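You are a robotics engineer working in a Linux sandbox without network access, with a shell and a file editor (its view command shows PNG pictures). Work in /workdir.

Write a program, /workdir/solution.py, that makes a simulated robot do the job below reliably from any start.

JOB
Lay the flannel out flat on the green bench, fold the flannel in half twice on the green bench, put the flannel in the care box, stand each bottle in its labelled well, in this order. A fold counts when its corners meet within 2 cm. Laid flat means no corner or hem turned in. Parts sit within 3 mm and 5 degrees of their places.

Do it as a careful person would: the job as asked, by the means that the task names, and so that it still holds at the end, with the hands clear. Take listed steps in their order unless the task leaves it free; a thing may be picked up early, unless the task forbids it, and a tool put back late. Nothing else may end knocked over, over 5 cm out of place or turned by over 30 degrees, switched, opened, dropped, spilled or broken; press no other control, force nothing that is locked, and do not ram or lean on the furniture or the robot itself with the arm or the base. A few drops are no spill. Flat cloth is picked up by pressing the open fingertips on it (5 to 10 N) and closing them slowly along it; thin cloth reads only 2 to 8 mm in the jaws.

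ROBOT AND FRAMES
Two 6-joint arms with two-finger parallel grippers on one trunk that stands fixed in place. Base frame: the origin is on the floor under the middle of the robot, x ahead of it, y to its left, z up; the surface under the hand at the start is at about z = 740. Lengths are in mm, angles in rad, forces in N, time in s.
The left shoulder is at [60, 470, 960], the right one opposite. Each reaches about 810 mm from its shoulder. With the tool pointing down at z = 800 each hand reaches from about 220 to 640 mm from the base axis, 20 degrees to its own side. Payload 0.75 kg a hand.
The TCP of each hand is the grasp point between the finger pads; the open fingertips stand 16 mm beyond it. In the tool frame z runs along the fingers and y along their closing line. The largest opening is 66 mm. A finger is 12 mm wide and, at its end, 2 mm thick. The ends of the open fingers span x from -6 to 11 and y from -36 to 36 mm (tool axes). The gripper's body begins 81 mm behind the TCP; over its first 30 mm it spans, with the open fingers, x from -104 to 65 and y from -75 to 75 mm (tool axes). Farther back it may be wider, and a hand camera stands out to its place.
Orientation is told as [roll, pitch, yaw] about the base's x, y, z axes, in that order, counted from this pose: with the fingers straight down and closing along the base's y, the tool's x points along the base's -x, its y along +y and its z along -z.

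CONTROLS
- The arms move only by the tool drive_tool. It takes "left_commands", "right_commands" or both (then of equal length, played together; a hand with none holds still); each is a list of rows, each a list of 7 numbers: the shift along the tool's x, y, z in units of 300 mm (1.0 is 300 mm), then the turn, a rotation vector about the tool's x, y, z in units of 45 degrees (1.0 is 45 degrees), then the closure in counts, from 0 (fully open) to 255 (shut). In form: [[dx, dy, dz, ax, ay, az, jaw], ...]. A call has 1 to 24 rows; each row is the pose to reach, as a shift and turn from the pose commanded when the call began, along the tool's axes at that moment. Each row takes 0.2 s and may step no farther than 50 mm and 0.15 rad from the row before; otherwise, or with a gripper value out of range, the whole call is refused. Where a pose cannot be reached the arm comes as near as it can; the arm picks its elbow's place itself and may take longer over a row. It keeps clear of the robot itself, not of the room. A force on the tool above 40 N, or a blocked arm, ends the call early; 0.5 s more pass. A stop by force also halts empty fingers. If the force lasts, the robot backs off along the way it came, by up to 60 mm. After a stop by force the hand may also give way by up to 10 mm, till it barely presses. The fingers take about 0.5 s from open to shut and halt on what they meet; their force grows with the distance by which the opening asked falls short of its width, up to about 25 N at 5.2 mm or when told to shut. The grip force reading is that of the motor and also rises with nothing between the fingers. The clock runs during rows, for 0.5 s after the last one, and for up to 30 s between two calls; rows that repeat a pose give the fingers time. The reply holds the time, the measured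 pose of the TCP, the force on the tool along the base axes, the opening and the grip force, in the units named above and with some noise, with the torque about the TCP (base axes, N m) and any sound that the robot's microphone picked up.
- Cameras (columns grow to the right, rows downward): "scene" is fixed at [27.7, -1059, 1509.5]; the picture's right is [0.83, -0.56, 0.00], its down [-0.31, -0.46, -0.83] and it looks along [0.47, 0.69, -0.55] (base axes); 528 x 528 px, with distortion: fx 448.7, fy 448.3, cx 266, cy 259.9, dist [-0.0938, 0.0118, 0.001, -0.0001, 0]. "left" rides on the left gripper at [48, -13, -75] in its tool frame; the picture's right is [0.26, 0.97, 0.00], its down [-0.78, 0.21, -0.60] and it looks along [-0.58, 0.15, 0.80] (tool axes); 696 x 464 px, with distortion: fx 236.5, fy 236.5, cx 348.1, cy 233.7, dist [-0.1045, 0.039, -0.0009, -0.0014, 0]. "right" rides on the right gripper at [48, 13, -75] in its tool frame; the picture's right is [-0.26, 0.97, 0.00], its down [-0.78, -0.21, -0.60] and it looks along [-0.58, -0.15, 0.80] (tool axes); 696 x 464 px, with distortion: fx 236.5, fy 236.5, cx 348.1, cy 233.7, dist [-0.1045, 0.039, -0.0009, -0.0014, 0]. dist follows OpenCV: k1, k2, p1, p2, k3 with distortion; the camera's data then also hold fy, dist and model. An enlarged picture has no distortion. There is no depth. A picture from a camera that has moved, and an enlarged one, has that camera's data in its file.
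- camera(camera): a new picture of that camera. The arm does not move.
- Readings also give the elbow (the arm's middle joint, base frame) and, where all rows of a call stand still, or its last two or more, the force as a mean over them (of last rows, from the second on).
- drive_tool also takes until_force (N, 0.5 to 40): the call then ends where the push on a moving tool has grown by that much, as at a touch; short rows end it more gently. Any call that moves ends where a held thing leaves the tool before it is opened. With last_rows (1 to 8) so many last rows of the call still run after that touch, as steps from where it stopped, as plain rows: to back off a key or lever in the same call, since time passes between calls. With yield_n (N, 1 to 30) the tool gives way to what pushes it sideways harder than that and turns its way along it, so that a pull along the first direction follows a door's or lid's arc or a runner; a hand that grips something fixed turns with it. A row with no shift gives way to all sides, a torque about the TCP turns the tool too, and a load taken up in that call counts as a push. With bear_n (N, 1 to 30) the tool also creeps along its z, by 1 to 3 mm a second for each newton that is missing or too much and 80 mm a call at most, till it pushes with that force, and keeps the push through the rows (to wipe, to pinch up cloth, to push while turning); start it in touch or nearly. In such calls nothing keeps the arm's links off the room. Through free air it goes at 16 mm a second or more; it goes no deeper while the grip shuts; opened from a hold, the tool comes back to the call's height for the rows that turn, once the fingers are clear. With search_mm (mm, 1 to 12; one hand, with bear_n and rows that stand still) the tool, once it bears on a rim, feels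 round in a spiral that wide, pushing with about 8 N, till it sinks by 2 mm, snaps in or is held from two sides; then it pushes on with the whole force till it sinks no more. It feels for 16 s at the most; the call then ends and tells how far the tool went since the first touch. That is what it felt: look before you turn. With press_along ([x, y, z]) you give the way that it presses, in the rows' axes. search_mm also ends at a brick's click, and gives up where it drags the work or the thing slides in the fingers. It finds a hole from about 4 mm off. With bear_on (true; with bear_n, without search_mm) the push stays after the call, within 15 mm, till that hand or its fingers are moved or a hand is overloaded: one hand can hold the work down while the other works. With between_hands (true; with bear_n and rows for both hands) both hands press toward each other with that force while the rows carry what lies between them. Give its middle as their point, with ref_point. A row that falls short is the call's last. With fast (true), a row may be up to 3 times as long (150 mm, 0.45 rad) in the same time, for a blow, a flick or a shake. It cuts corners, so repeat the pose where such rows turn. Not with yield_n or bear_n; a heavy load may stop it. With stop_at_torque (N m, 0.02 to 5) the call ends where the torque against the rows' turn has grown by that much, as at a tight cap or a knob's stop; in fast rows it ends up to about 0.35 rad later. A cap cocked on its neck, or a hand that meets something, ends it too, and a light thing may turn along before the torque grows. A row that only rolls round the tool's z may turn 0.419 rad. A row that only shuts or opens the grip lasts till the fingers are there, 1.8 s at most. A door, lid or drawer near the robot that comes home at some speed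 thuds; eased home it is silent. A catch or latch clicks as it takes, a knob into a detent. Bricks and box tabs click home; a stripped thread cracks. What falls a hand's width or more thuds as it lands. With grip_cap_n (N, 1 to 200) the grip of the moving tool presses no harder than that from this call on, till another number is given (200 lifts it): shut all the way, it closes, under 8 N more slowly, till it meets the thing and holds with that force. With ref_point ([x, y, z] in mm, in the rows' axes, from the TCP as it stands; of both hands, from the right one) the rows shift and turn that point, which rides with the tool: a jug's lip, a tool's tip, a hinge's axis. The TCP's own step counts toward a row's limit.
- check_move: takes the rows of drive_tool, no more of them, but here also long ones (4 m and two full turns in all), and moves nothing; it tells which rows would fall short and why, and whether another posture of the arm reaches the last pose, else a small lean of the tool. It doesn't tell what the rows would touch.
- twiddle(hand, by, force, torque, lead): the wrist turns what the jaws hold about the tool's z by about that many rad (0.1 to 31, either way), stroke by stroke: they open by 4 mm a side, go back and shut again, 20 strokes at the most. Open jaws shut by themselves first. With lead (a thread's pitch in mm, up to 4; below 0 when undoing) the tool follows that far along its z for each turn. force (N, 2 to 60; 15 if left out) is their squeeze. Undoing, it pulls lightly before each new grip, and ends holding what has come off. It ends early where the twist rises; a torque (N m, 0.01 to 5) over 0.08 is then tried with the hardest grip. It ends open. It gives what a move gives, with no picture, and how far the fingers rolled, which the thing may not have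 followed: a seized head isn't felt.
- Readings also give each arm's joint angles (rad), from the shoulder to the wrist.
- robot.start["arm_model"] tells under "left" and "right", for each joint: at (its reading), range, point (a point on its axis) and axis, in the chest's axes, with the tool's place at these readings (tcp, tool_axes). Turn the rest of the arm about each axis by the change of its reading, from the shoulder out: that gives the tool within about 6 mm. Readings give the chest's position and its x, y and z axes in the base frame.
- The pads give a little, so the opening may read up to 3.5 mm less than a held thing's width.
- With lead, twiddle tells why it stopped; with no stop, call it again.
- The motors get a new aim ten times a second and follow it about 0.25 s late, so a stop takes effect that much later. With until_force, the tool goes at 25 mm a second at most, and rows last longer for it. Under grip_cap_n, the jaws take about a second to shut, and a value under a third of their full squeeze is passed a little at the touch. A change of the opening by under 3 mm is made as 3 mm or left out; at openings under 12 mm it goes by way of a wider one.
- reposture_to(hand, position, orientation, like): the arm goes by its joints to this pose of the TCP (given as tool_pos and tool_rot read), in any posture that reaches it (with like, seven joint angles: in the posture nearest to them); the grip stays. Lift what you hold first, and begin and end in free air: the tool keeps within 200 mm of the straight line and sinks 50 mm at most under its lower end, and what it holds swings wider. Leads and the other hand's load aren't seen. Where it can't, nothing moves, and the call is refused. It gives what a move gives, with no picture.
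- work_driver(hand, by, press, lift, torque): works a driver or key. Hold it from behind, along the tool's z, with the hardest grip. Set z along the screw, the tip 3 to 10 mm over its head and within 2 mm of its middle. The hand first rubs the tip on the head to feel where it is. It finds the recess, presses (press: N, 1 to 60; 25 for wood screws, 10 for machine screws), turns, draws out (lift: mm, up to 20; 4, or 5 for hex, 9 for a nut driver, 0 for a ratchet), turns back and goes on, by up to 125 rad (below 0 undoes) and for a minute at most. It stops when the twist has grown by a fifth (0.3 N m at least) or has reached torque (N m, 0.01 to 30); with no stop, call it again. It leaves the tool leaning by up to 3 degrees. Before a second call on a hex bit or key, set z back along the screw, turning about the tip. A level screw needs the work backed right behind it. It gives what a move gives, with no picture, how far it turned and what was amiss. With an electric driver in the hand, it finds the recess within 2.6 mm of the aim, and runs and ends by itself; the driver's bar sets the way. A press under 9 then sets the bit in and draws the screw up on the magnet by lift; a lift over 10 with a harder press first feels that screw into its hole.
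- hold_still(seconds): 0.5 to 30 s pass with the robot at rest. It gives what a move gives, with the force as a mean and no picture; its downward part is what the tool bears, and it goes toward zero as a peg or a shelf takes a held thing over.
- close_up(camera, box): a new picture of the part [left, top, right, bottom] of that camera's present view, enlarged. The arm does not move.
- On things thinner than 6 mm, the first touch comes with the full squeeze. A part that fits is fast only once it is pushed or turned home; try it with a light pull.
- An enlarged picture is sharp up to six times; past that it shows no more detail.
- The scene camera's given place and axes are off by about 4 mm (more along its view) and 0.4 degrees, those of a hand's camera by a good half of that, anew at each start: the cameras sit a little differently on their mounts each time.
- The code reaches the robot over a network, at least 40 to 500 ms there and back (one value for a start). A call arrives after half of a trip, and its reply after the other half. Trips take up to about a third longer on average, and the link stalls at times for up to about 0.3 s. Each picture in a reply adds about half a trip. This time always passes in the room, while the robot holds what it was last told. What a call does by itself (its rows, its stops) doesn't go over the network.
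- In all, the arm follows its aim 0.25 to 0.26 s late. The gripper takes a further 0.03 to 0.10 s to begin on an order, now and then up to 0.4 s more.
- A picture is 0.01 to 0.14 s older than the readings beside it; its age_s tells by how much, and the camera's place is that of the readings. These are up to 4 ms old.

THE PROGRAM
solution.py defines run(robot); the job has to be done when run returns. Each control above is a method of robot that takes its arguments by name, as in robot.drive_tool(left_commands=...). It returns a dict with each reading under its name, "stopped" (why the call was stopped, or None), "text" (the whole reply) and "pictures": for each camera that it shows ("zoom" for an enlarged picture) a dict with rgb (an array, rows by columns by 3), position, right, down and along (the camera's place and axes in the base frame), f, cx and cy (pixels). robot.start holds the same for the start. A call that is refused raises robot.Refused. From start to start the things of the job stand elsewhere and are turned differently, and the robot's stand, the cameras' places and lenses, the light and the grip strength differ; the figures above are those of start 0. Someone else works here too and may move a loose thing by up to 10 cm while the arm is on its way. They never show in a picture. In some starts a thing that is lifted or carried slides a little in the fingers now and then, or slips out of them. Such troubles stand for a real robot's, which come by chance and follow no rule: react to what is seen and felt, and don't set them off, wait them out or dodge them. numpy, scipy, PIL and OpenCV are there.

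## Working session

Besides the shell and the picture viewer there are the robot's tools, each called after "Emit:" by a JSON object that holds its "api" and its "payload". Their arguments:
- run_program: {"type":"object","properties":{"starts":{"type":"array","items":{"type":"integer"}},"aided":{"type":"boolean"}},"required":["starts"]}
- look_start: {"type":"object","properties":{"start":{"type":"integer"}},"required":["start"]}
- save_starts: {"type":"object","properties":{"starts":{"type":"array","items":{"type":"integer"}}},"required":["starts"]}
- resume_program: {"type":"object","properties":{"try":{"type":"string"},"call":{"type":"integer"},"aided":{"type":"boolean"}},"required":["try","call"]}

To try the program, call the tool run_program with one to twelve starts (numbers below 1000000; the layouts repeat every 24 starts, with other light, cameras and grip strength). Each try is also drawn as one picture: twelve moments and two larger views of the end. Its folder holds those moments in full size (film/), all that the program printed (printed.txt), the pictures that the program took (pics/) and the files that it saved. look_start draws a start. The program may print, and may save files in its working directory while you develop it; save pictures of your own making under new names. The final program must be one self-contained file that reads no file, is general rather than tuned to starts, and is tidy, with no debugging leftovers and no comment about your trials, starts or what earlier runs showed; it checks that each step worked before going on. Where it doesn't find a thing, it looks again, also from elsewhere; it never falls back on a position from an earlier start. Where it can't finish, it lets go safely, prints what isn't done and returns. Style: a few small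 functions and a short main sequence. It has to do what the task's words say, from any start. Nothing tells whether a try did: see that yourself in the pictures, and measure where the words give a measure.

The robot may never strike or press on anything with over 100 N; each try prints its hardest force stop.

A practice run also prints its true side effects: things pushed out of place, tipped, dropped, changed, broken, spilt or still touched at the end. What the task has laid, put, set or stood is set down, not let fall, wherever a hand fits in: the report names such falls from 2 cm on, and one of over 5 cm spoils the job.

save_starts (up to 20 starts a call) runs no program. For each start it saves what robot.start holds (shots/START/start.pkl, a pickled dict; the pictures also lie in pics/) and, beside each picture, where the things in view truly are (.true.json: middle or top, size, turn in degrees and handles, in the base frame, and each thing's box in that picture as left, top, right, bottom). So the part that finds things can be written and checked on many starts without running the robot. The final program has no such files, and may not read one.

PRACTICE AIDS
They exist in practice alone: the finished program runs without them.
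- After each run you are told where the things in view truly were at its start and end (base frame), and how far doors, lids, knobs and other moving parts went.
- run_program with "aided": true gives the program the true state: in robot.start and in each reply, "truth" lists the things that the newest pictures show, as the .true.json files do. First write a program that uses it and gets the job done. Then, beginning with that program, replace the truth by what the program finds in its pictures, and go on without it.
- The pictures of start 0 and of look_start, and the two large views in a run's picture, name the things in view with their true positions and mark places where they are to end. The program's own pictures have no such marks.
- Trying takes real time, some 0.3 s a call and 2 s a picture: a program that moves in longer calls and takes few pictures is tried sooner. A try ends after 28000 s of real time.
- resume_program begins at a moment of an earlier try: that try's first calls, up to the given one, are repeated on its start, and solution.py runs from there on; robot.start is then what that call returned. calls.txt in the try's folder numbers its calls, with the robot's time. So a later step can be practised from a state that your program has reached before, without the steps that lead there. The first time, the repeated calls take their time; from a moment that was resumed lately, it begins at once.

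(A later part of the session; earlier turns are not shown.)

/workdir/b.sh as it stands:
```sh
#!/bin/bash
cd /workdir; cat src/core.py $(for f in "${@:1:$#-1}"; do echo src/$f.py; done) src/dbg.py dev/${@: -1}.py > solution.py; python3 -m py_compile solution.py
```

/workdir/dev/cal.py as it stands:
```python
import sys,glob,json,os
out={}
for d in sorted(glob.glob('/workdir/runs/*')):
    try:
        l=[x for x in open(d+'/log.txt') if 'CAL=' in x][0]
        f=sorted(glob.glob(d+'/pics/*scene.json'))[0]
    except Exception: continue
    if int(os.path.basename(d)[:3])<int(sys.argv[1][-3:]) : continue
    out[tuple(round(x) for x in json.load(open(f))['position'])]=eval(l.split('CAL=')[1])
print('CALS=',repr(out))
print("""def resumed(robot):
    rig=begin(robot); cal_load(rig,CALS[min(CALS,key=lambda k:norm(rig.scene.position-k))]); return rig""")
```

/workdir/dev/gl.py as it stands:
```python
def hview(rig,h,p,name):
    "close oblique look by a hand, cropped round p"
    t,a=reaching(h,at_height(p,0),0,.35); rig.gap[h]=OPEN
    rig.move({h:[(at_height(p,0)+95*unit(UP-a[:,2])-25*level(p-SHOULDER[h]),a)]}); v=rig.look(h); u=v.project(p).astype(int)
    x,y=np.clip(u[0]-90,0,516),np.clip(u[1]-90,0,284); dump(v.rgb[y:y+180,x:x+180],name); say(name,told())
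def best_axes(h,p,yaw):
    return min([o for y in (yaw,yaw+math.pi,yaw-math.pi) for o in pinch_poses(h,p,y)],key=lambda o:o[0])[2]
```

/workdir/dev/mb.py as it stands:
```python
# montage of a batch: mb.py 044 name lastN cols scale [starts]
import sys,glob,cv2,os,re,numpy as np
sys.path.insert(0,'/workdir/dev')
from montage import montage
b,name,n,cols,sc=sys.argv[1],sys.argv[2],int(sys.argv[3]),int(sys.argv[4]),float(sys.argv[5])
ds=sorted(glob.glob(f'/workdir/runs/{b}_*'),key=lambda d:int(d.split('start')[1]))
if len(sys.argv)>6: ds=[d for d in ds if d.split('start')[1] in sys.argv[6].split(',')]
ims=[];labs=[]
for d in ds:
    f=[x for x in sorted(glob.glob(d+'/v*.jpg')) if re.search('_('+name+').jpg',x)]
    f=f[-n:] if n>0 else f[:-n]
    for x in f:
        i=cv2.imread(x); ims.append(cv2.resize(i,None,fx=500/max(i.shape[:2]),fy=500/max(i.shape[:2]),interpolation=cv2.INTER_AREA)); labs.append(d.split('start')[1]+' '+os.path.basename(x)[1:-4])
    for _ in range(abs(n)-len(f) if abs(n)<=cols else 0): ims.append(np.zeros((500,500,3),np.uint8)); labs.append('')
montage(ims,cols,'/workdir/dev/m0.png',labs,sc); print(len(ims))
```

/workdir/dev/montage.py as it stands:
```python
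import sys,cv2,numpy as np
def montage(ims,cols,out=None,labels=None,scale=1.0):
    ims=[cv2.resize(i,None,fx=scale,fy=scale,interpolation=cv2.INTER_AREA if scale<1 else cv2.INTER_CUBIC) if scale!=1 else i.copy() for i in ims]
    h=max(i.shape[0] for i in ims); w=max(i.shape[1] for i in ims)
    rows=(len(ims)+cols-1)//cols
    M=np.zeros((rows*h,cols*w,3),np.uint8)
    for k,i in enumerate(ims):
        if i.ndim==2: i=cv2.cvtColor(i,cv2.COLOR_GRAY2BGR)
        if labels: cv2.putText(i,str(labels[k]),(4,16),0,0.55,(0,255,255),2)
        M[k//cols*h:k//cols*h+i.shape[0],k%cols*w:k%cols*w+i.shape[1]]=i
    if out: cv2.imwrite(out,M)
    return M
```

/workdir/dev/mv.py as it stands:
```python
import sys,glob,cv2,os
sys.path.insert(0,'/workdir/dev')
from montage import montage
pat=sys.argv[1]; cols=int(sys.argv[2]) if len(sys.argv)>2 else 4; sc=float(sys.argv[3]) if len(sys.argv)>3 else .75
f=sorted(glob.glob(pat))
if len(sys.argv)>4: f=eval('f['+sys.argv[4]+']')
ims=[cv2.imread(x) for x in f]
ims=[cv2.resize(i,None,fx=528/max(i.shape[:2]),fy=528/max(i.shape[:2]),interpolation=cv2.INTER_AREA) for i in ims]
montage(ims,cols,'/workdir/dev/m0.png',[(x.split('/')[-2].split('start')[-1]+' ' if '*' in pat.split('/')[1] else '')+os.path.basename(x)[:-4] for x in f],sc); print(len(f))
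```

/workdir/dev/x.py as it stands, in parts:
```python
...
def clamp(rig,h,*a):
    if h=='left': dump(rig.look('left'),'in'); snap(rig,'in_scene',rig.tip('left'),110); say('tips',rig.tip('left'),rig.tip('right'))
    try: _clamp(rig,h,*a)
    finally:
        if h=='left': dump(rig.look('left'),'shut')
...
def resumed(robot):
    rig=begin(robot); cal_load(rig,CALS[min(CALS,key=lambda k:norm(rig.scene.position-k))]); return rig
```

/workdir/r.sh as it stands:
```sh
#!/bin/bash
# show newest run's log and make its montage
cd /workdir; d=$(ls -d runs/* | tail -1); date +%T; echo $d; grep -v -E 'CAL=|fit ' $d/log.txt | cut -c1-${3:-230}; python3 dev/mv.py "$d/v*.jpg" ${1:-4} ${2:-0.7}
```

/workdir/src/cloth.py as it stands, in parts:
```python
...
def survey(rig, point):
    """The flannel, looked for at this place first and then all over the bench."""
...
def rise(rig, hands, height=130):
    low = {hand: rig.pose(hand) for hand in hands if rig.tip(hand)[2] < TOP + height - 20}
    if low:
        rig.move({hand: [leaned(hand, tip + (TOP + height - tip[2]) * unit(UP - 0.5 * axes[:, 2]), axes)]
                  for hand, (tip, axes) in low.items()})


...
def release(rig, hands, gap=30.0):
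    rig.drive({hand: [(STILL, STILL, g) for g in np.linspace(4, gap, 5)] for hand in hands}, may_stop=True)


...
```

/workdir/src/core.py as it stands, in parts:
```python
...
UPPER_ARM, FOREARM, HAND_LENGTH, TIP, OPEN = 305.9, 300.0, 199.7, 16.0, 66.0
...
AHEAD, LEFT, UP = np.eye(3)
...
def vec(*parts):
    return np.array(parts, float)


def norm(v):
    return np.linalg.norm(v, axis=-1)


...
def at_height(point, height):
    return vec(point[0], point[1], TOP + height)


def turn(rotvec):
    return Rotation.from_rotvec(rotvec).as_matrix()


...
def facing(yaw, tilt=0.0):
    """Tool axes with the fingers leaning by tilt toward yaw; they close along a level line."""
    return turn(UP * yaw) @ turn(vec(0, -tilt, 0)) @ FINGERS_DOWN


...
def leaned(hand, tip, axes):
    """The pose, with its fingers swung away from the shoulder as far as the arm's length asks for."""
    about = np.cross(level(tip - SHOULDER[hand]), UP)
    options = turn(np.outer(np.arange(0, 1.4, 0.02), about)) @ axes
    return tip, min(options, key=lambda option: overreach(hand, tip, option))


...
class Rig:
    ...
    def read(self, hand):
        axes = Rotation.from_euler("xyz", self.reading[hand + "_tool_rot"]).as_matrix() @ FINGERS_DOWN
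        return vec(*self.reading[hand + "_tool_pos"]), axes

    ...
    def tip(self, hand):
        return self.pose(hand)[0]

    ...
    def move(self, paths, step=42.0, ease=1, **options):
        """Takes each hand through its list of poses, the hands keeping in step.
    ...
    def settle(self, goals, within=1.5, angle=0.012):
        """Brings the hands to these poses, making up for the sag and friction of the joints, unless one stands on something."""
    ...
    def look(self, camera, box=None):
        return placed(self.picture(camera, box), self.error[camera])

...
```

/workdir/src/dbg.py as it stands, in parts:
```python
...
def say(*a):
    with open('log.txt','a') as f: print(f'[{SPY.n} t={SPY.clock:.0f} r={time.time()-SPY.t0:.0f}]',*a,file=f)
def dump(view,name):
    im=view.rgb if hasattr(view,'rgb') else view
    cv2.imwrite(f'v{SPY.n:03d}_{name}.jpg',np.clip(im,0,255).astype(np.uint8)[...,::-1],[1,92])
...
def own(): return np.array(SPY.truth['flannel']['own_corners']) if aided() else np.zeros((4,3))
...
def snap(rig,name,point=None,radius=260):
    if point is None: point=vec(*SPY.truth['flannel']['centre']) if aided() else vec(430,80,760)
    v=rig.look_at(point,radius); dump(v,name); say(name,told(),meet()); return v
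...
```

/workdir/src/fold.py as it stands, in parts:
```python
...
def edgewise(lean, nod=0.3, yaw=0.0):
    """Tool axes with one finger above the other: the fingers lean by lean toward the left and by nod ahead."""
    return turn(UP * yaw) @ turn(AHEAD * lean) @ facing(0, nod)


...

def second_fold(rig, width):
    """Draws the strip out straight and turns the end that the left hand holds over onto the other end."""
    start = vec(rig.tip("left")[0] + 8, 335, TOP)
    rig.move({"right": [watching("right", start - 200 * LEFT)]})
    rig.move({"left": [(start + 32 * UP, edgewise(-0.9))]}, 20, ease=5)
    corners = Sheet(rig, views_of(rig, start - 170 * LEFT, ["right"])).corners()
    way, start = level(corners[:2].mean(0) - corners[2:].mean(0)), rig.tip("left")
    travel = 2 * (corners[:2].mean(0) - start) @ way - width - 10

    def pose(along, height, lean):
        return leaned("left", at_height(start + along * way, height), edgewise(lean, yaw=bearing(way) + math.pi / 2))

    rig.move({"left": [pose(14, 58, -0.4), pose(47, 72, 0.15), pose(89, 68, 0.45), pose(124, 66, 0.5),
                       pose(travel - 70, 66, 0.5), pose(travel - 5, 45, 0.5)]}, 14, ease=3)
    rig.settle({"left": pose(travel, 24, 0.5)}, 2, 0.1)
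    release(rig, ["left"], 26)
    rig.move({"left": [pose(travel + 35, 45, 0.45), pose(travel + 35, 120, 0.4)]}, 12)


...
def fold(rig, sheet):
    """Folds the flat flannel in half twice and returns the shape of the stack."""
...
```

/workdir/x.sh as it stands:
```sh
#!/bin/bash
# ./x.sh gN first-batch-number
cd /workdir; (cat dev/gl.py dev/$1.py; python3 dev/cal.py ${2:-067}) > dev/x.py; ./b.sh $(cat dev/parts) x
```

View /workdir/start0/pics/000_scene.png

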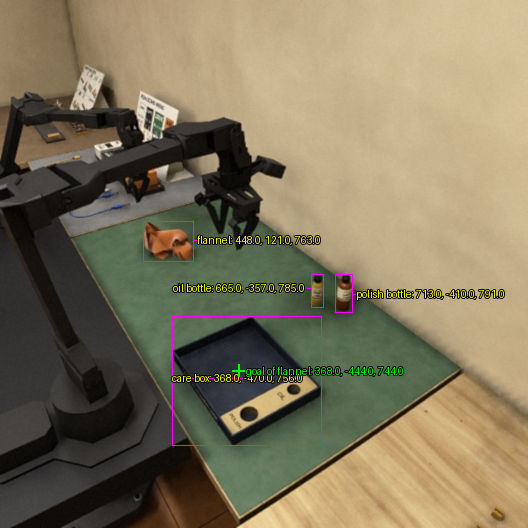

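```bash
cd /workdir && cat > dev/g41.py <<'E'
H=70
def take_end(rig):
    end = at_height(rig.tip("left"), 0)
    release(rig, ["right"], 36)
    rise(rig, ["right"], 90)
    def pinching(x, y, height):
        return end + vec(x, y, height), facing(-math.pi / 2, 0.7)
    def astride(x, y, height, swing=0.0):
        return leaned("right", end + vec(x, y, height), turn(-swing * LEFT) @ facing(math.pi / 2, 0.7))
    def at_hem(x, y, height, swing=0.8, lean=-1.1):
        return end + vec(x, y, height), turn(swing * LEFT) @ edgewise(lean, 0.4)
    def see(n): dump(rig.look('left'),n); snap(rig,n+'_s',end+vec(50,0,30),110); say(n,rig.tip('left')-end,rig.tip('right')-end)
    rig.gap["right"] = 50
    rig.move({"left": [pinching(8, -4, 55)]}, 12)
    rig.move({"right": [astride(6, -100, 110)]})
    rig.move({"right": [astride(6, -50, 44)], "left": [pinching(8, -4, 55)]}, 15)
    rig.settle({"right": astride(6, -50, 44), "left": pinching(8, -4, 55)}, 3, 0.05)
    clamp(rig, "right", 1.0, 0.0)
    release(rig, ["left"], 36)
    rig.move({"left": [pinching(8, 56, 105)]}, 20)
    rig.gap["left"] = OPEN
    rig.move({"left": [at_hem(20, 100, 75)]})
    rig.move({"right": [astride(20, -50, H)], "left": [at_hem(20, 60, H-15)]}, 12)
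    rig.settle({"right": astride(20, -50, H), "left": at_hem(20, 50, H-15)}, 3, 0.05)
    see('before')
    rig.move({"left": [at_hem(20, -18, H-15)]}, 12)
    see('astride')
    rig.move({"left": [at_hem(45, -18, 40,0.6),at_hem(68, -18, 38,0.4)]}, 10)
    see('in')
    clamp(rig, "left", 1.0, 0.3)
    see('shut')
    rig.move({"left": [at_hem(66, -10, 32, 0, -0.95)], "right": [astride(-4, -50, 34)]}, 10)
    release(rig, ["right"], 36)
    rig.move({"right": [astride(-4, -90, 100)]})
def run(robot):
    rig=resumed(robot); say('end',rig.tip('left'))
    try:
        c=own(); w=np.sort(norm(c[:,None]-c)[np.triu_indices(4,1)])[2:].mean(); w=293 if w<304 else 312
        take_end(rig); snap(rig,'taken'); second_fold(rig,w); survey(rig, rig.tip("left") + 60 * LEFT)
    except Trouble:
        snap(rig,'trouble',rig.tip('left'),120)
E
./x.sh g41 082
```

```text
(no output)
```

Emit:
{"api": "resume_program", "payload": {"try": "082_start31", "call": 196, "aided": true}}

```text
start 31: the program ran to its end; ended at 390 s after 44 calls; force stops 0; side effects: none; picture: runs/085_start31/film.png
truly, at the start (base frame, mm): flannel middle [424.0, 238.0, 760.0], its own corners [[485.0, 242.0, 741.0], [520.0, 173.0, 759.0], [385.0, 178.0, 748.0], [404.0, 365.0, 741.0]], 26% lying open; green bench top [548.0, 20.0, 740.0], turned -90.0 degrees; care box top [418.0, -244.0, 744.0], turned -90.0 degrees; polish bottle middle [605.0, -277.0, 791.0], turned -21.0 degrees; oil bottle middle [603.0, -184.0, 785.0], turned -55.0 degrees; saddle middle [458.0, -780.0, 747.0], turned -95.0 degrees; height wheel middle [413.0, -845.0, 744.0], turned -90.0 degrees; saddle middle [508.0, -780.0, 747.0], turned -91.0 degrees; tailpiece middle [523.0, -835.0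, 747.0], turned -92.0 degrees; saddle middle [558.0, -780.0, 747.0], turned -87.0 degrees; bridge bar middle [523.0, -895.0, 745.0], turned -88.0 degrees; saddle middle [608.0, -780.0, 747.0], turned -83.0 degrees
truly, at the end (base frame, mm): flannel middle [382.0, 153.0, 745.0], its own corners [[453.0, 82.0, 745.0], [451.0, 85.0, 743.0], [454.0, 79.0, 741.0], [452.0, 90.0, 748.0]], 26% lying open; green bench top [548.0, 20.0, 740.0], turned -90.0 degrees; care box top [418.0, -244.0, 744.0], turned -90.0 degrees; polish bottle middle [605.0, -277.0, 791.0], turned -21.0 degrees; oil bottle middle [592.0, -456.0, 785.0], turned -79.0 degrees; care box middle [418.0, -270.0, 756.0], turned -90.0 degrees
```

```bash
cd /workdir && ./r.sh 4 0.75
```

```text
22:05:32
runs/085_start31
[1 t=320 r=1] end [325.  187.3 766. ]
[7 t=335 r=28] clamp right 2.2
[14 t=345 r=50] before_s [[451, 208, 742], [455, -81, 743], [458, -88, 741], [442, 208, 742]] open 0.42 top 830.0 [8, 9, 289, 289, 296, 296]
[14 t=345 r=50] before [20.2 49.7 54.1] [ 20.3 -49.6  70.2]
[17 t=348 r=56] astride_s [[451, 209, 741], [455, -81, 743], [457, -87, 741], [441, 209, 742]] open 0.41 top 831.0 [7, 10, 290, 290, 296, 296]
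[17 t=348 r=56] astride [ 21.5 -16.3  54.4] [ 20.7 -49.1  72.3]
[18 t=351 r=60] WRIST left [0.4, 0.6, 0.0, 2.18, 2.0, 0.812, -0.974] [404.9, 181.8, 786.1]
[20 t=351 r=63] in_s [[452, 209, 741], [454, -80, 743], [457, -86, 741], [442, 209, 741]] open 0.41 top 833.0 [7, 10, 289, 289, 295, 295]
[20 t=351 r=63] in [ 68.  -17.5  37.3] [ 20.9 -48.4  74.1]
[21 t=356 r=71] WRIST left [0.387, 0.639, 0.0, 2.192, 2.039, 0.841, -1.054] [401.6, 186.8, 773.3]
[21 t=356 r=71] clamp left 1.9
[23 t=356 r=74] shut_s [[456, 209, 743], [453, -79, 743], [456, -85, 741], [444, 210, 741]] open 0.41 top 835.0 [7, 12, 288, 289, 294, 295]
[23 t=356 r=74] shut [ 64.8 -12.7  24.9] [ 22.  -47.9  76. ]
[24 t=358 r=79] WRIST left [0.476, 0.607, 0.0, 2.306, 2.429, 0.81, -1.676] [395.2, 190.3, 770.9]
[27 t=362 r=87] taken [[451, 215, 754], [452, -76, 743], [455, -82, 741], [438, 212, 741]] open 0.49 top 784.0 [7, 19, 288, 291, 294, 297]
[39 t=385 r=139] fold2 [[453, 82, 745], [451, 85, 743], [454, 79, 741], [452, 90, 748]] open 0.26 top 764.0 [4, 5, 7, 7, 9, 13]
[39 t=385 r=139] gaps [25.9, 65.9]
[44 t=389 r=144] survey area 24111 sides [156. 152. 160. 150.] miss [5. 5. 3. 3.] bulk [0.01, 0.01, 0.1, 0.01] [[453, 82, 745], [451, 85, 743], [454, 79, 741], [452, 90, 748]] open 0.26 top 764.0
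11
```

View /workdir/dev/m0.png

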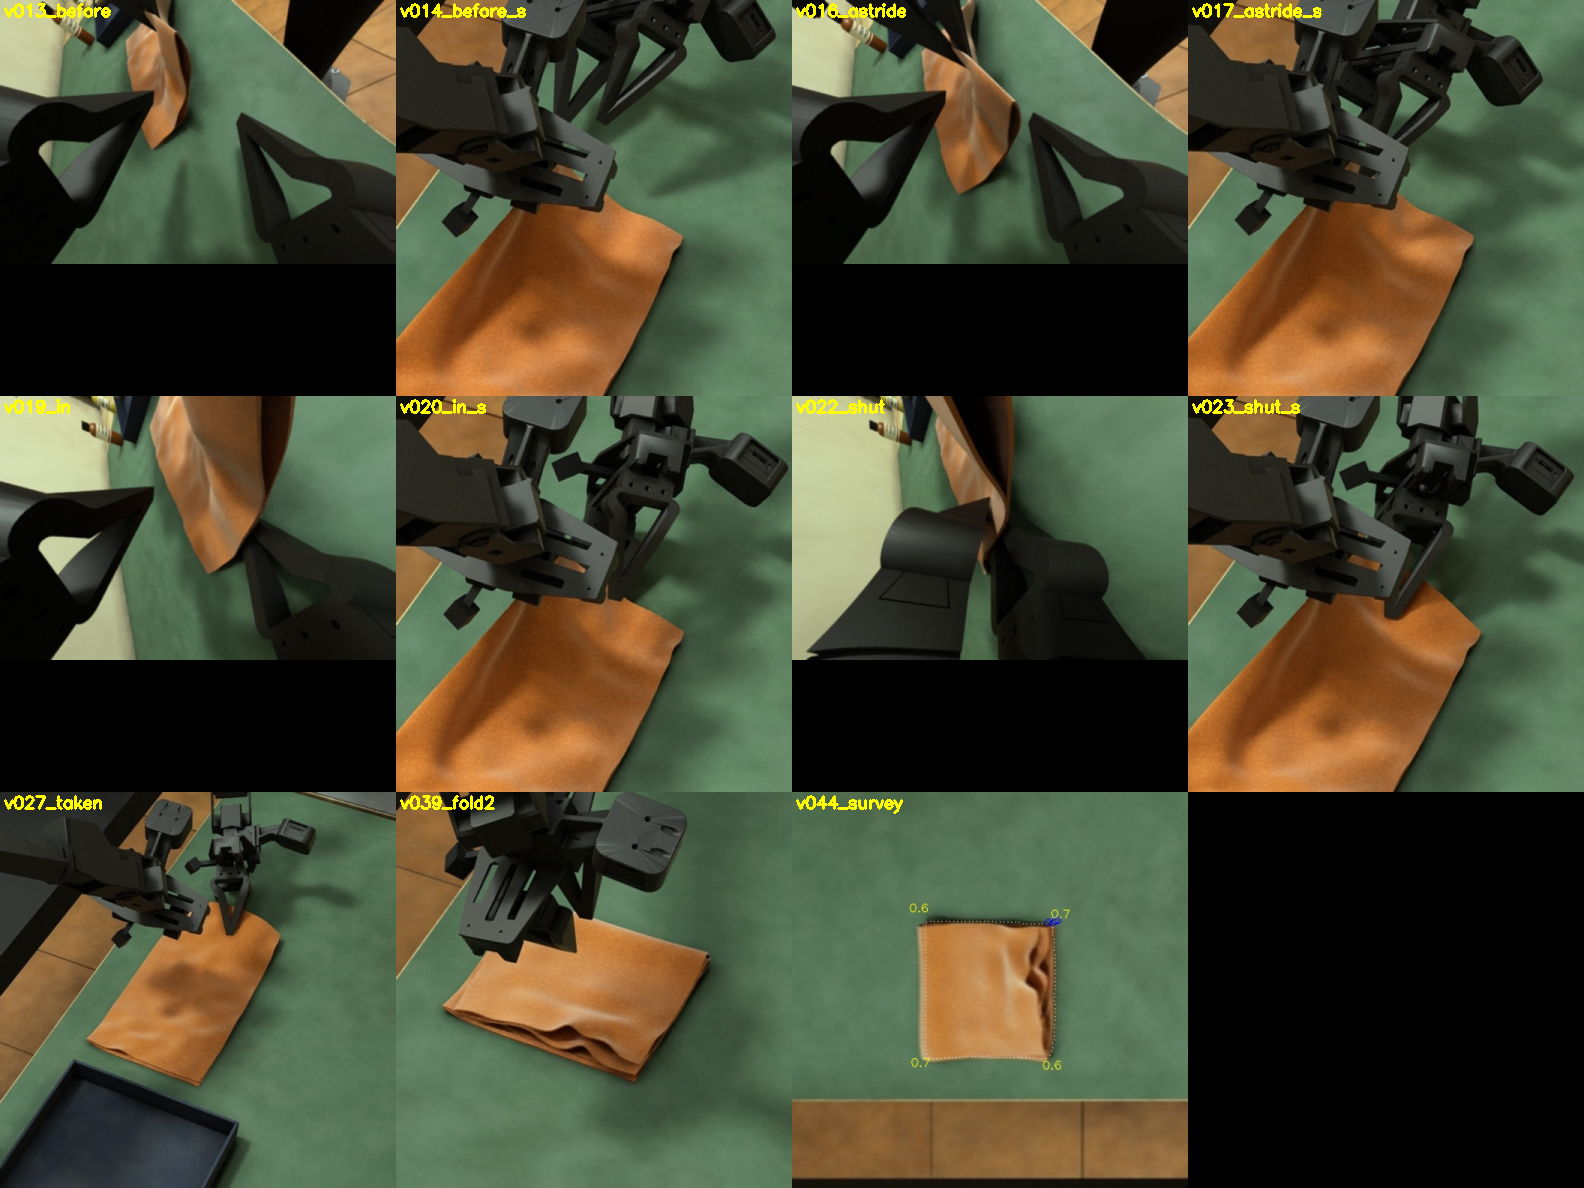

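Emit:
{"api": "resume_program", "payload": {"try": "082_start41", "call": 195, "aided": true}}

```text
start 41: the program ran to its end; ended at 371 s after 43 calls; force stops 0; side effects: none; picture: runs/086_start41/film.png
truly, at the start (base frame, mm): flannel middle [385.0, 196.0, 764.0], its own corners [[425.0, 187.0, 741.0], [365.0, 105.0, 741.0], [322.0, 176.0, 741.0], [371.0, 345.0, 755.0]], 22% lying open; green bench top [498.0, -80.0, 740.0], turned -90.0 degrees; care box top [368.0, -344.0, 744.0], turned -90.0 degrees; polish bottle middle [663.0, -259.0, 791.0], turned -25.0 degrees; oil bottle middle [545.0, -346.0, 785.0], turned -8.0 degrees; saddle middle [408.0, -880.0, 747.0], turned -95.0 degrees; height wheel middle [363.0, -945.0, 744.0], turned -90.0 degrees; saddle middle [458.0, -880.0, 747.0], turned -91.0 degrees; saddle middle [508.0, -880.0, 747.0], turned -87.0 degrees; tailpiece middle [473.0, -935.0, 747.0], turned -92.0 degrees; saddle middle [558.0, -880.0, 747.0], turned -83.0 degrees; bridge bar middle [473.0, -995.0, 745.0], turned -88.0 degrees
truly, at the end (base frame, mm): flannel middle [381.0, 147.0, 745.0], its own corners [[444.0, 67.0, 744.0], [456.0, 79.0, 742.0], [455.0, 81.0, 741.0], [452.0, 77.0, 746.0]], 27% lying open; green bench top [498.0, -80.0, 740.0], turned -90.0 degrees; care box top [368.0, -344.0, 744.0], turned -90.0 degrees; polish bottle middle [543.0, -449.0, 791.0], turned -41.0 degrees; oil bottle middle [545.0, -346.0, 785.0], turned -8.0 degrees; care box middle [368.0, -370.0, 756.0], turned -90.0 degrees
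```

```bash
cd /workdir && ./r.sh 4 0.7 | grep -v WRIST
```

```text
22:08:33
runs/086_start41
[1 t=305 r=1] end [328.1 160.1 764.5]
[7 t=318 r=23] clamp right 2.2
[14 t=328 r=45] before_s [[445, 183, 742], [457, -111, 742], [457, -110, 741], [442, 187, 741]] open 0.43 top 831.0 [1, 5, 293, 294, 297, 298]
[14 t=328 r=45] before [18.9 50.1 53.2] [ 19.2 -50.   70. ]
[17 t=331 r=51] astride_s [[444, 183, 742], [457, -110, 742], [457, -109, 741], [441, 188, 741]] open 0.42 top 833.0 [1, 6, 292, 293, 297, 298]
[17 t=331 r=51] astride [ 21.1 -16.9  55.4] [ 19.4 -49.5  71.6]
[20 t=333 r=56] in_s [[445, 184, 742], [457, -110, 742], [456, -109, 741], [442, 188, 741]] open 0.42 top 834.0 [2, 5, 293, 294, 297, 298]
[20 t=333 r=56] in [ 70.3 -19.8  38.2] [ 19.8 -49.   73.3]
[21 t=338 r=63] clamp left 1.8
[23 t=338 r=66] shut_s [[445, 184, 742], [456, -109, 742], [456, -108, 741], [440, 188, 741]] open 0.42 top 835.0 [1, 6, 292, 293, 296, 297]
[23 t=338 r=66] shut [ 64.2 -13.8  23.8] [ 20.8 -48.9  75.1]
[27 t=345 r=81] taken [[439, 187, 744], [454, -107, 742], [454, -106, 741], [436, 190, 742]] open 0.48 top 791.0 [1, 5, 293, 294, 297, 298]
[38 t=366 r=129] fold2 [[444, 67, 744], [456, 79, 742], [455, 81, 741], [452, 77, 746]] open 0.27 top 760.0 [2, 6, 7, 13, 17, 18]
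[38 t=366 r=129] gaps [25.8, 66.0]
[43 t=370 r=133] survey area 23558 sides [157. 152. 160. 144.] miss [ 2. 11.  5.  4.] bulk [0.03, 0.01, 0.21, 0.06] [[444, 67, 744], [456, 79, 742], [455, 81, 741], [452, 77, 746]] open 0.27 top 760.0
11
```

View /workdir/dev/m0.png

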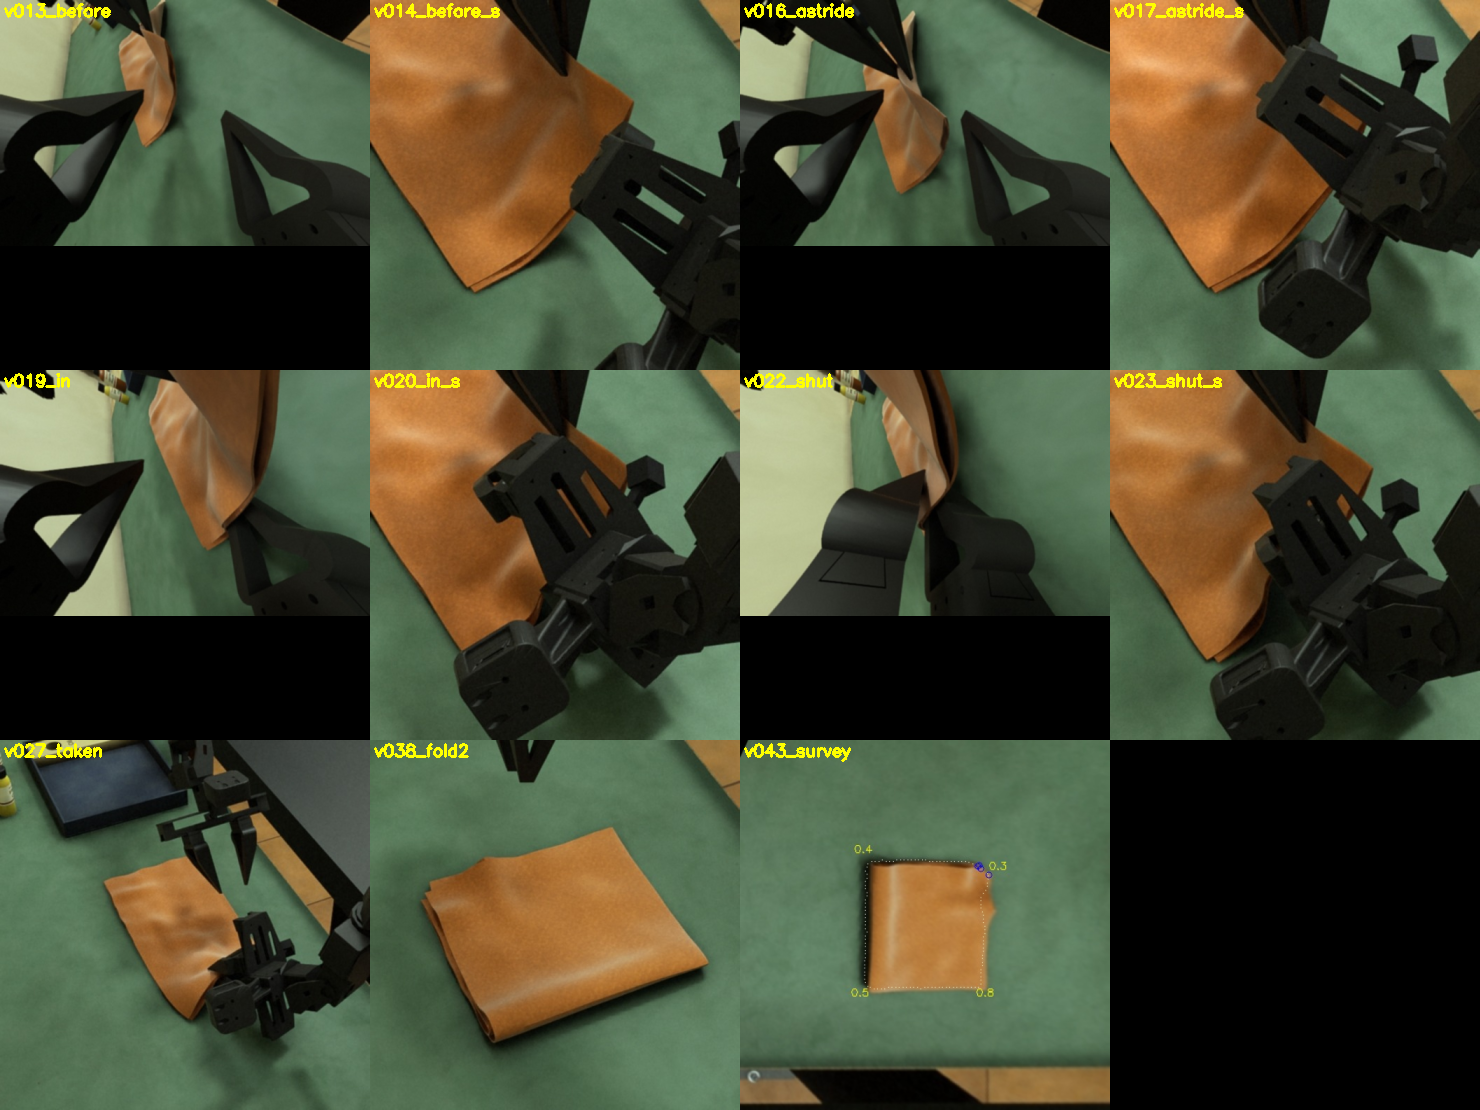

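```bash
cd /workdir && python3 - <<'E'
import re
s=open('src/fold.py').read()
a=s.index('def take_end'); b=s.index('def second_fold')
s=s[:a]+'''def take_end(rig):
    """The right hand holds the fold up, while the left one slides from it along the strip's end and takes both layers."""
    end = at_height(rig.tip("left"), 0)
    release(rig, ["right"], 36)
    rise(rig, ["right"], 90)

    def pinching(x, y, height):
        return end + vec(x, y, height), facing(-math.pi / 2, 0.7)

    def astride(x, y, height):
        return leaned("right", end + vec(x, y, height), facing(math.pi / 2, 0.7))

    def at_hem(x, y, height, swing=0.8, lean=-1.1):
        return end + vec(x, y, height), turn(swing * LEFT) @ edgewise(lean, 0.4)

    rig.gap["right"] = 50
    rig.move({"left": [pinching(8, -4, 55)]}, 12)
    rig.move({"right": [astride(6, -100, 110)]})
    rig.move({"right": [astride(6, -50, 44)], "left": [pinching(8, -4, 55)]}, 15)
    rig.settle({"right": astride(6, -50, 44), "left": pinching(8, -4, 55)}, 3, 0.05)
    clamp(rig, "right", 1.0, 0.0)
    release(rig, ["left"], 36)
    rig.move({"left": [pinching(8, 56, 105)]}, 20)
    rig.gap["left"] = OPEN
    rig.move({"left": [at_hem(20, 100, 75)]})
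    rig.move({"right": [astride(20, -50, 70)], "left": [at_hem(20, 60, 55)]}, 12)
    rig.settle({"right": astride(20, -50, 70), "left": at_hem(20, 50, 55)}, 3, 0.05)
    rig.move({"left": [at_hem(20, -18, 55)]}, 12)
    rig.move({"left": [at_hem(45, -22, 40, 0.6), at_hem(70, -23, 38, 0.4)]}, 10)
    clamp(rig, "left", 1.0)
    rig.move({"left": [at_hem(68, -15, 32, 0, -0.95)], "right": [astride(-4, -50, 34)]}, 10)
    release(rig, ["right"], 36)
    rig.move({"right": [astride(-4, -90, 100)]})


'''+s[b:]
open('src/fold.py','w').write(s)
E
python3 dev/mb.py 082 'turned|boxed|end' 3 3 0.8 29,34,41; grep -h -E 'seated|bottles|box ' runs/082_start34/log.txt | cut -c1-150 | tail -12; ls runs/082_start34/pics | tail -30 | tr '\n' ' '
```

```text
9
[61 t=75 r=65] bottles {'oil': ([656.0, -310.0], 7), 'polish': ([767.0, -340.0], 10)}
[94 t=111 r=93] bottles {'oil': ([650.0, -454.0], 4), 'polish': ([761.0, -337.0], 7)}
[294 t=479 r=791] box [ 472.6 -339.2] 0.0 [468.0, -344.0, 744.0]
[311 t=522 r=893] box [ 472.6 -338.9] 0.001 [468.0, -344.0, 744.0]
[314 t=524 r=895] box [ 472.7 -339.1] 0.001 [468.0, -344.0, 744.0]
[315 t=524 r=896] seated []
[321 t=528 r=901] bottles {'oil': ([650.0, -451.0], 6), 'polish': ([761.0, -337.0], 7)}
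[366 t=574 r=936] box [ 472.1 -339.1] -0.002 [467.0, -344.0, 744.0]
[367 t=574 r=936] seated ['oil', 'polish']
357_zoom.json 357_zoom.png 359_right.json 359_right.png 360_zoom.json 360_zoom.png 362_right.json 362_right.png 363_zoom.json 363_zoom.png 366_right.json 366_right.png 367_zoom.json 367_zoom.png 369_right.json 369_right.png 371_right.json 371_right.png 381_right.json 381_right.png 384_right.json 384_right.png 409_right.json 409_right.png 410_zoom.json 410_zoom.png 411_zoom.json 411_zoom.png 413_zoom.json 413_zoom.png 
```

View /workdir/dev/m0.png

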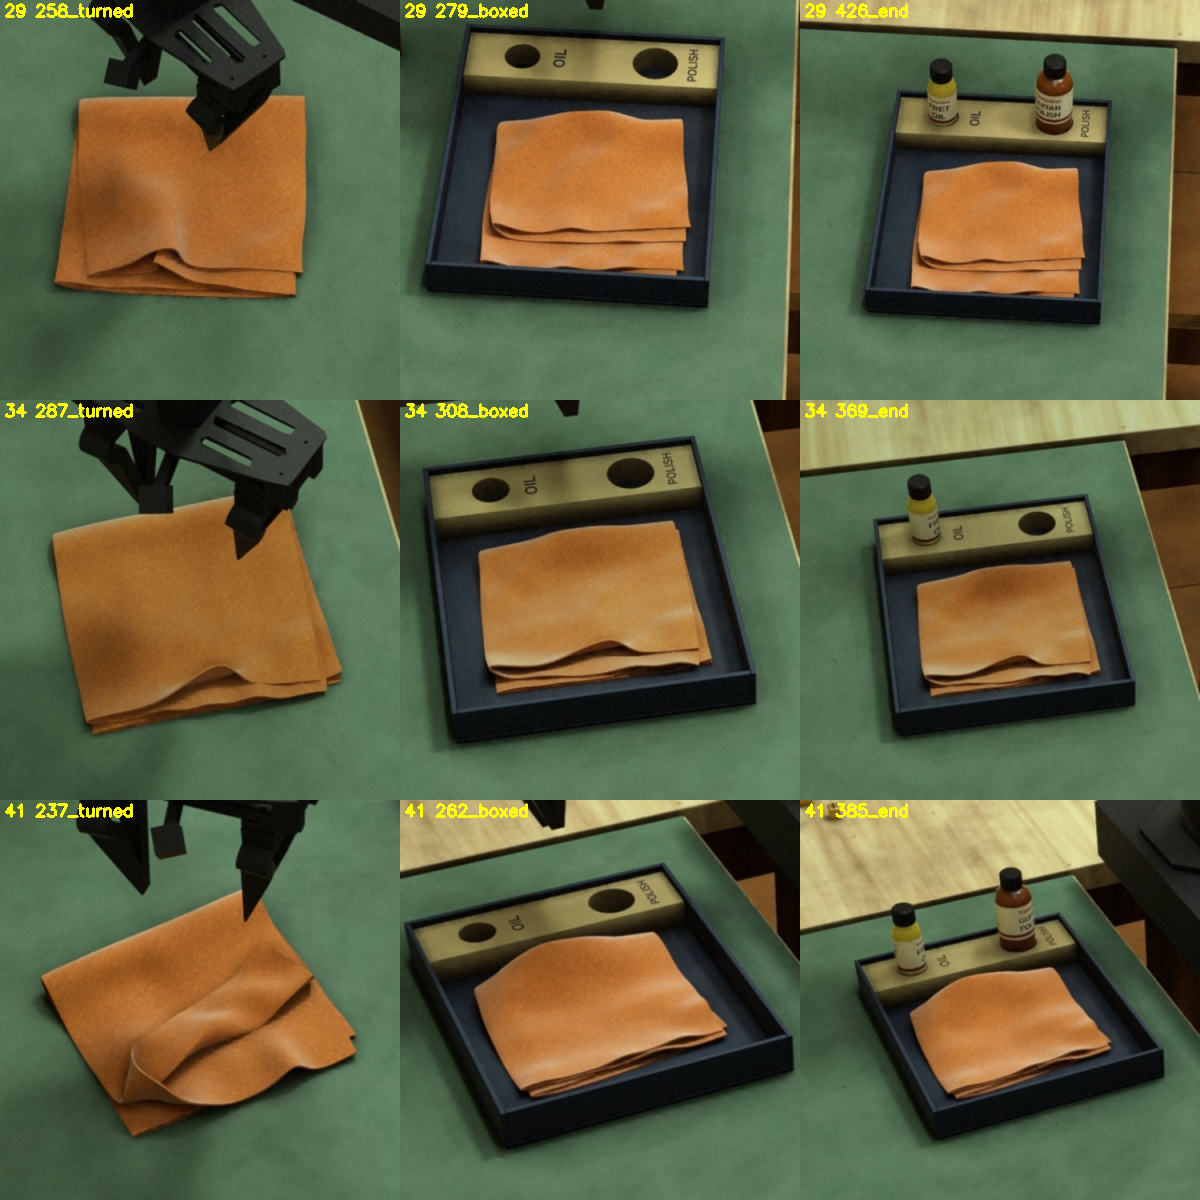

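```bash
cd /workdir && tail -14 runs/082_start40/log.txt | cut -c1-220; tail -22 runs/082_start40/calls.txt | cut -c1-160; ls runs/082_start40/film; python3 dev/mb.py 082 'trouble|end' 2 4 0.7 40,35
```

```text
[159 t=247 r=336] lay
[160 t=251 r=348] stretch from 218
[165 t=256 r=360] stretched to 277 [2.1, 5.6] [14.1, -9.5, 5.3] [14.6, 12.1, 0.3]
[175 t=279 r=409] survey area 91678 sides [291. 314. 291. 313.] miss [2. 4. 8. 4.] bulk [0.0, 0.02, 0.02, 0.01] [[623, -72, 747], [334, -83, 741], [328, 230, 742], [606, 239, 741]] open 0.97 top 754.0
[176 t=279 r=410] FLAT [[623, -72, 747], [334, -83, 741], [328, 230, 742], [606, 239, 741]] open 0.97 top 754.0 [278, 289, 312, 313, 422, 422]
[187 t=301 r=439] pinch True 44 [('l', [466.0, 222.0], 2.1, 'd', 124), ('r', [473.0, -64.0], 2.1, 'd', 119)]
[196 t=315 r=477] fold1 [[461, -103, 743], [450, -108, 742], [454, 209, 741], [454, 208, 745]] open 0.48 top 777.0 [4, 12, 311, 312, 316, 317]
[196 t=315 r=477] gaps [2.1, 2.1]
[202 t=328 r=505] clamp right 2.1
[213 t=351 r=560] TROUBLE the fingers have missed a layer of the flannel
[214 t=351 r=562] trouble [[443, -73, 743], [432, -78, 742], [394, 213, 741], [395, 213, 743]] open 0.34 top 873.0 [2, 12, 290, 290, 293, 293]
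[214 t=351 r=562] put_down [0.0, 2.1]
[216 t=357 r=574] trail right
[224 t=380 r=617] end [[378, -122, 741], [377, -111, 741], [412, 10, 741], [447, -8, 741]] open 0.23 top 781.0 [11, 39, 125, 126, 133, 136]
203 331.3 s drive_tool
204 332.9 s drive_tool
205 337.5 s drive_tool
206 339.7 s drive_tool
207 340.8 s drive_tool
208 341.8 s drive_tool
209 342.7 s drive_tool
210 343.8 s drive_tool
211 344.8 s drive_tool
212 346.8 s drive_tool
213 350.7 s drive_tool
214 351.0 s close_up
215 353.2 s drive_tool
216 356.8 s drive_tool
217 361.4 s drive_tool
218 366.1 s drive_tool
219 372.1 s drive_tool
220 373.5 s drive_tool
221 375.9 s drive_tool
222 376.9 s drive_tool
223 379.9 s drive_tool
224 380.2 s close_up
00_0s.png
01_19s.png
02_38s.png
03_61s.png
04_85s.png
05_103s.png
06_132s.png
07_164s.png
08_208s.png
09_264s.png
10_317s.png
11_380s.png
4
```

View /workdir/dev/m0.png

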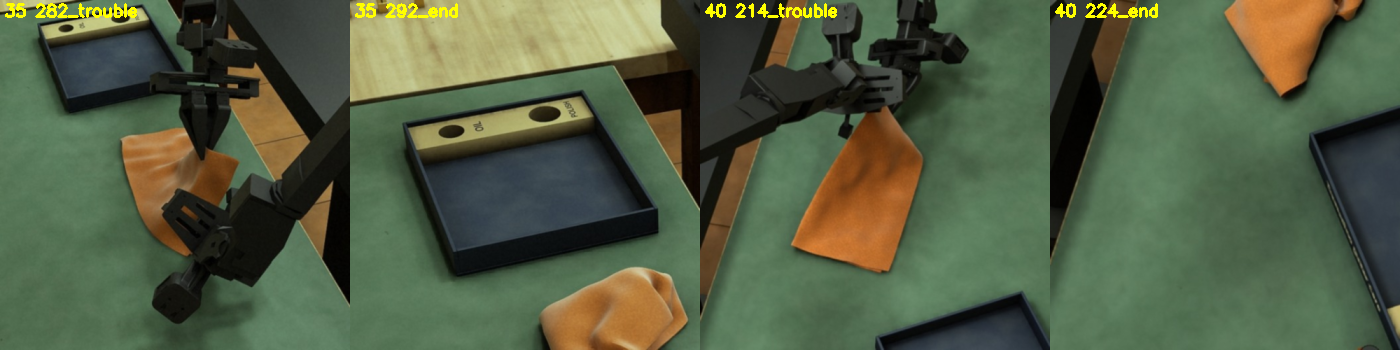

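```bash
cd /workdir && python3 dev/mv.py "runs/082_start40/film/*.png" 4 0.75 "4:"; grep -E 'box |bottles|STOP|TEXT|WRIST|REPO' runs/082_start40/log.txt | cut -c1-200; cat runs/082_start40/printed.txt | head
```

```text
8
[61 t=82 r=70] bottles {'oil': ([615.0, -320.0], 3), 'polish': ([528.0, -149.0], 7)}
[94 t=121 r=100] bottles {'oil': ([615.0, -320.0], 3), 'polish': ([549.0, -446.0], 5)}
```

View /workdir/dev/m0.png

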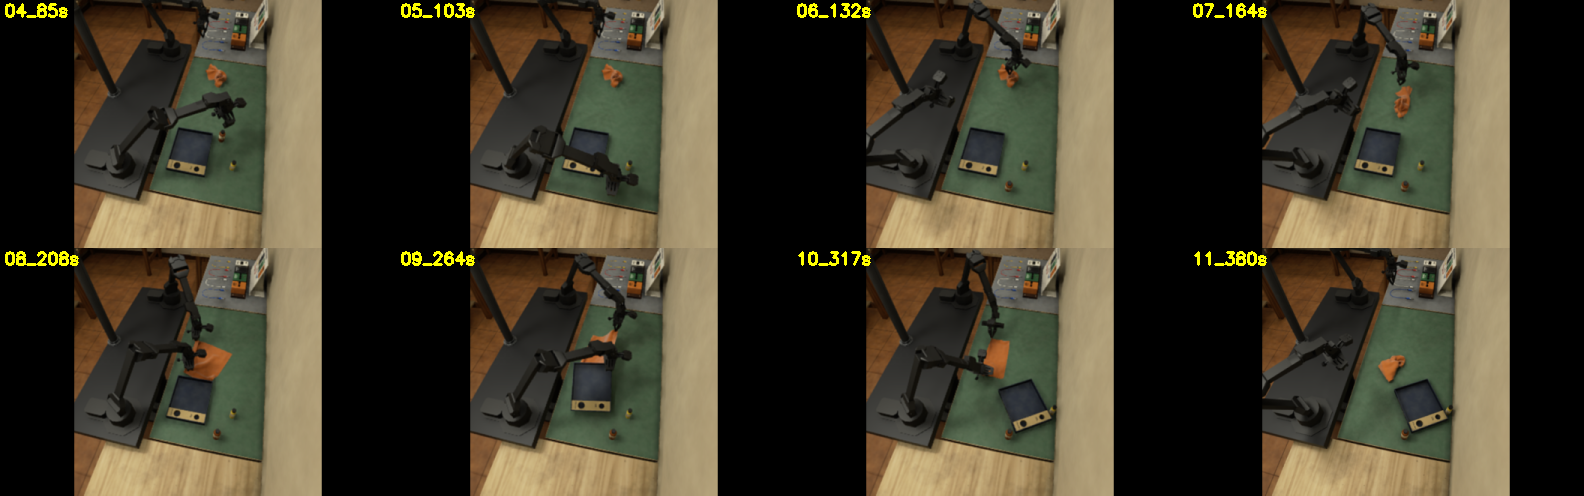

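```bash
cd /workdir && grep -E 'survey|lay|pinch|stretched' runs/082_start40/log.txt | cut -c1-200 | tail -12; python3 dev/mb.py 082 'survey' 4 4 0.7 40,35,33; ls runs/082_start40/pics | sed -n '/^1[4-9]/p' | grep png | tr '\n' ' '
```

```text
[123 t=174 r=193] pinch True 38 [('l', [402.0, 193.0], 2.1, 'd', 22)]
[128 t=185 r=218] pinch True 38 [('r', [441.0, 16.0], 3.8, 'd', 11)]
[128 t=185 r=218] lay
[138 t=199 r=251] stretched to 250 [2.1, 3.5] [13.4, -9.3, 3.3] [11.8, 11.7, 0.9]
[146 t=217 r=292] survey area 73940 sides [134. 314. 302. 357.] miss [ 3.  1.  6. 15.] bulk [0.0, 0.01, 0.0, 0.0] [[457, -134, 774], [344, -102, 761], [274, 193, 742], [557, 117, 741]] open 0.74 top 7
[154 t=234 r=308] pinch True 38 [('l', [537.0, 103.0], 2.1, 'd', 20)]
[159 t=247 r=336] pinch True 38 [('r', [455.0, -152.0], 6.3, 'd', 10)]
[159 t=247 r=336] lay
[165 t=256 r=360] stretched to 277 [2.1, 5.6] [14.1, -9.5, 5.3] [14.6, 12.1, 0.3]
[175 t=279 r=409] survey area 91678 sides [291. 314. 291. 313.] miss [2. 4. 8. 4.] bulk [0.0, 0.02, 0.02, 0.01] [[623, -72, 747], [334, -83, 741], [328, 230, 742], [606, 239, 741]] open 0.97 top 754.0
[187 t=301 r=439] pinch True 44 [('l', [466.0, 222.0], 2.1, 'd', 124), ('r', [473.0, -64.0], 2.1, 'd', 119)]
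[213 t=351 r=560] TROUBLE the fingers have missed a layer of the flannel
12
140_zoom.png 143_left.png 149_right.png 171_left.png 172_right.png 173_zoom.png 176_left.png 185_right.png 
```

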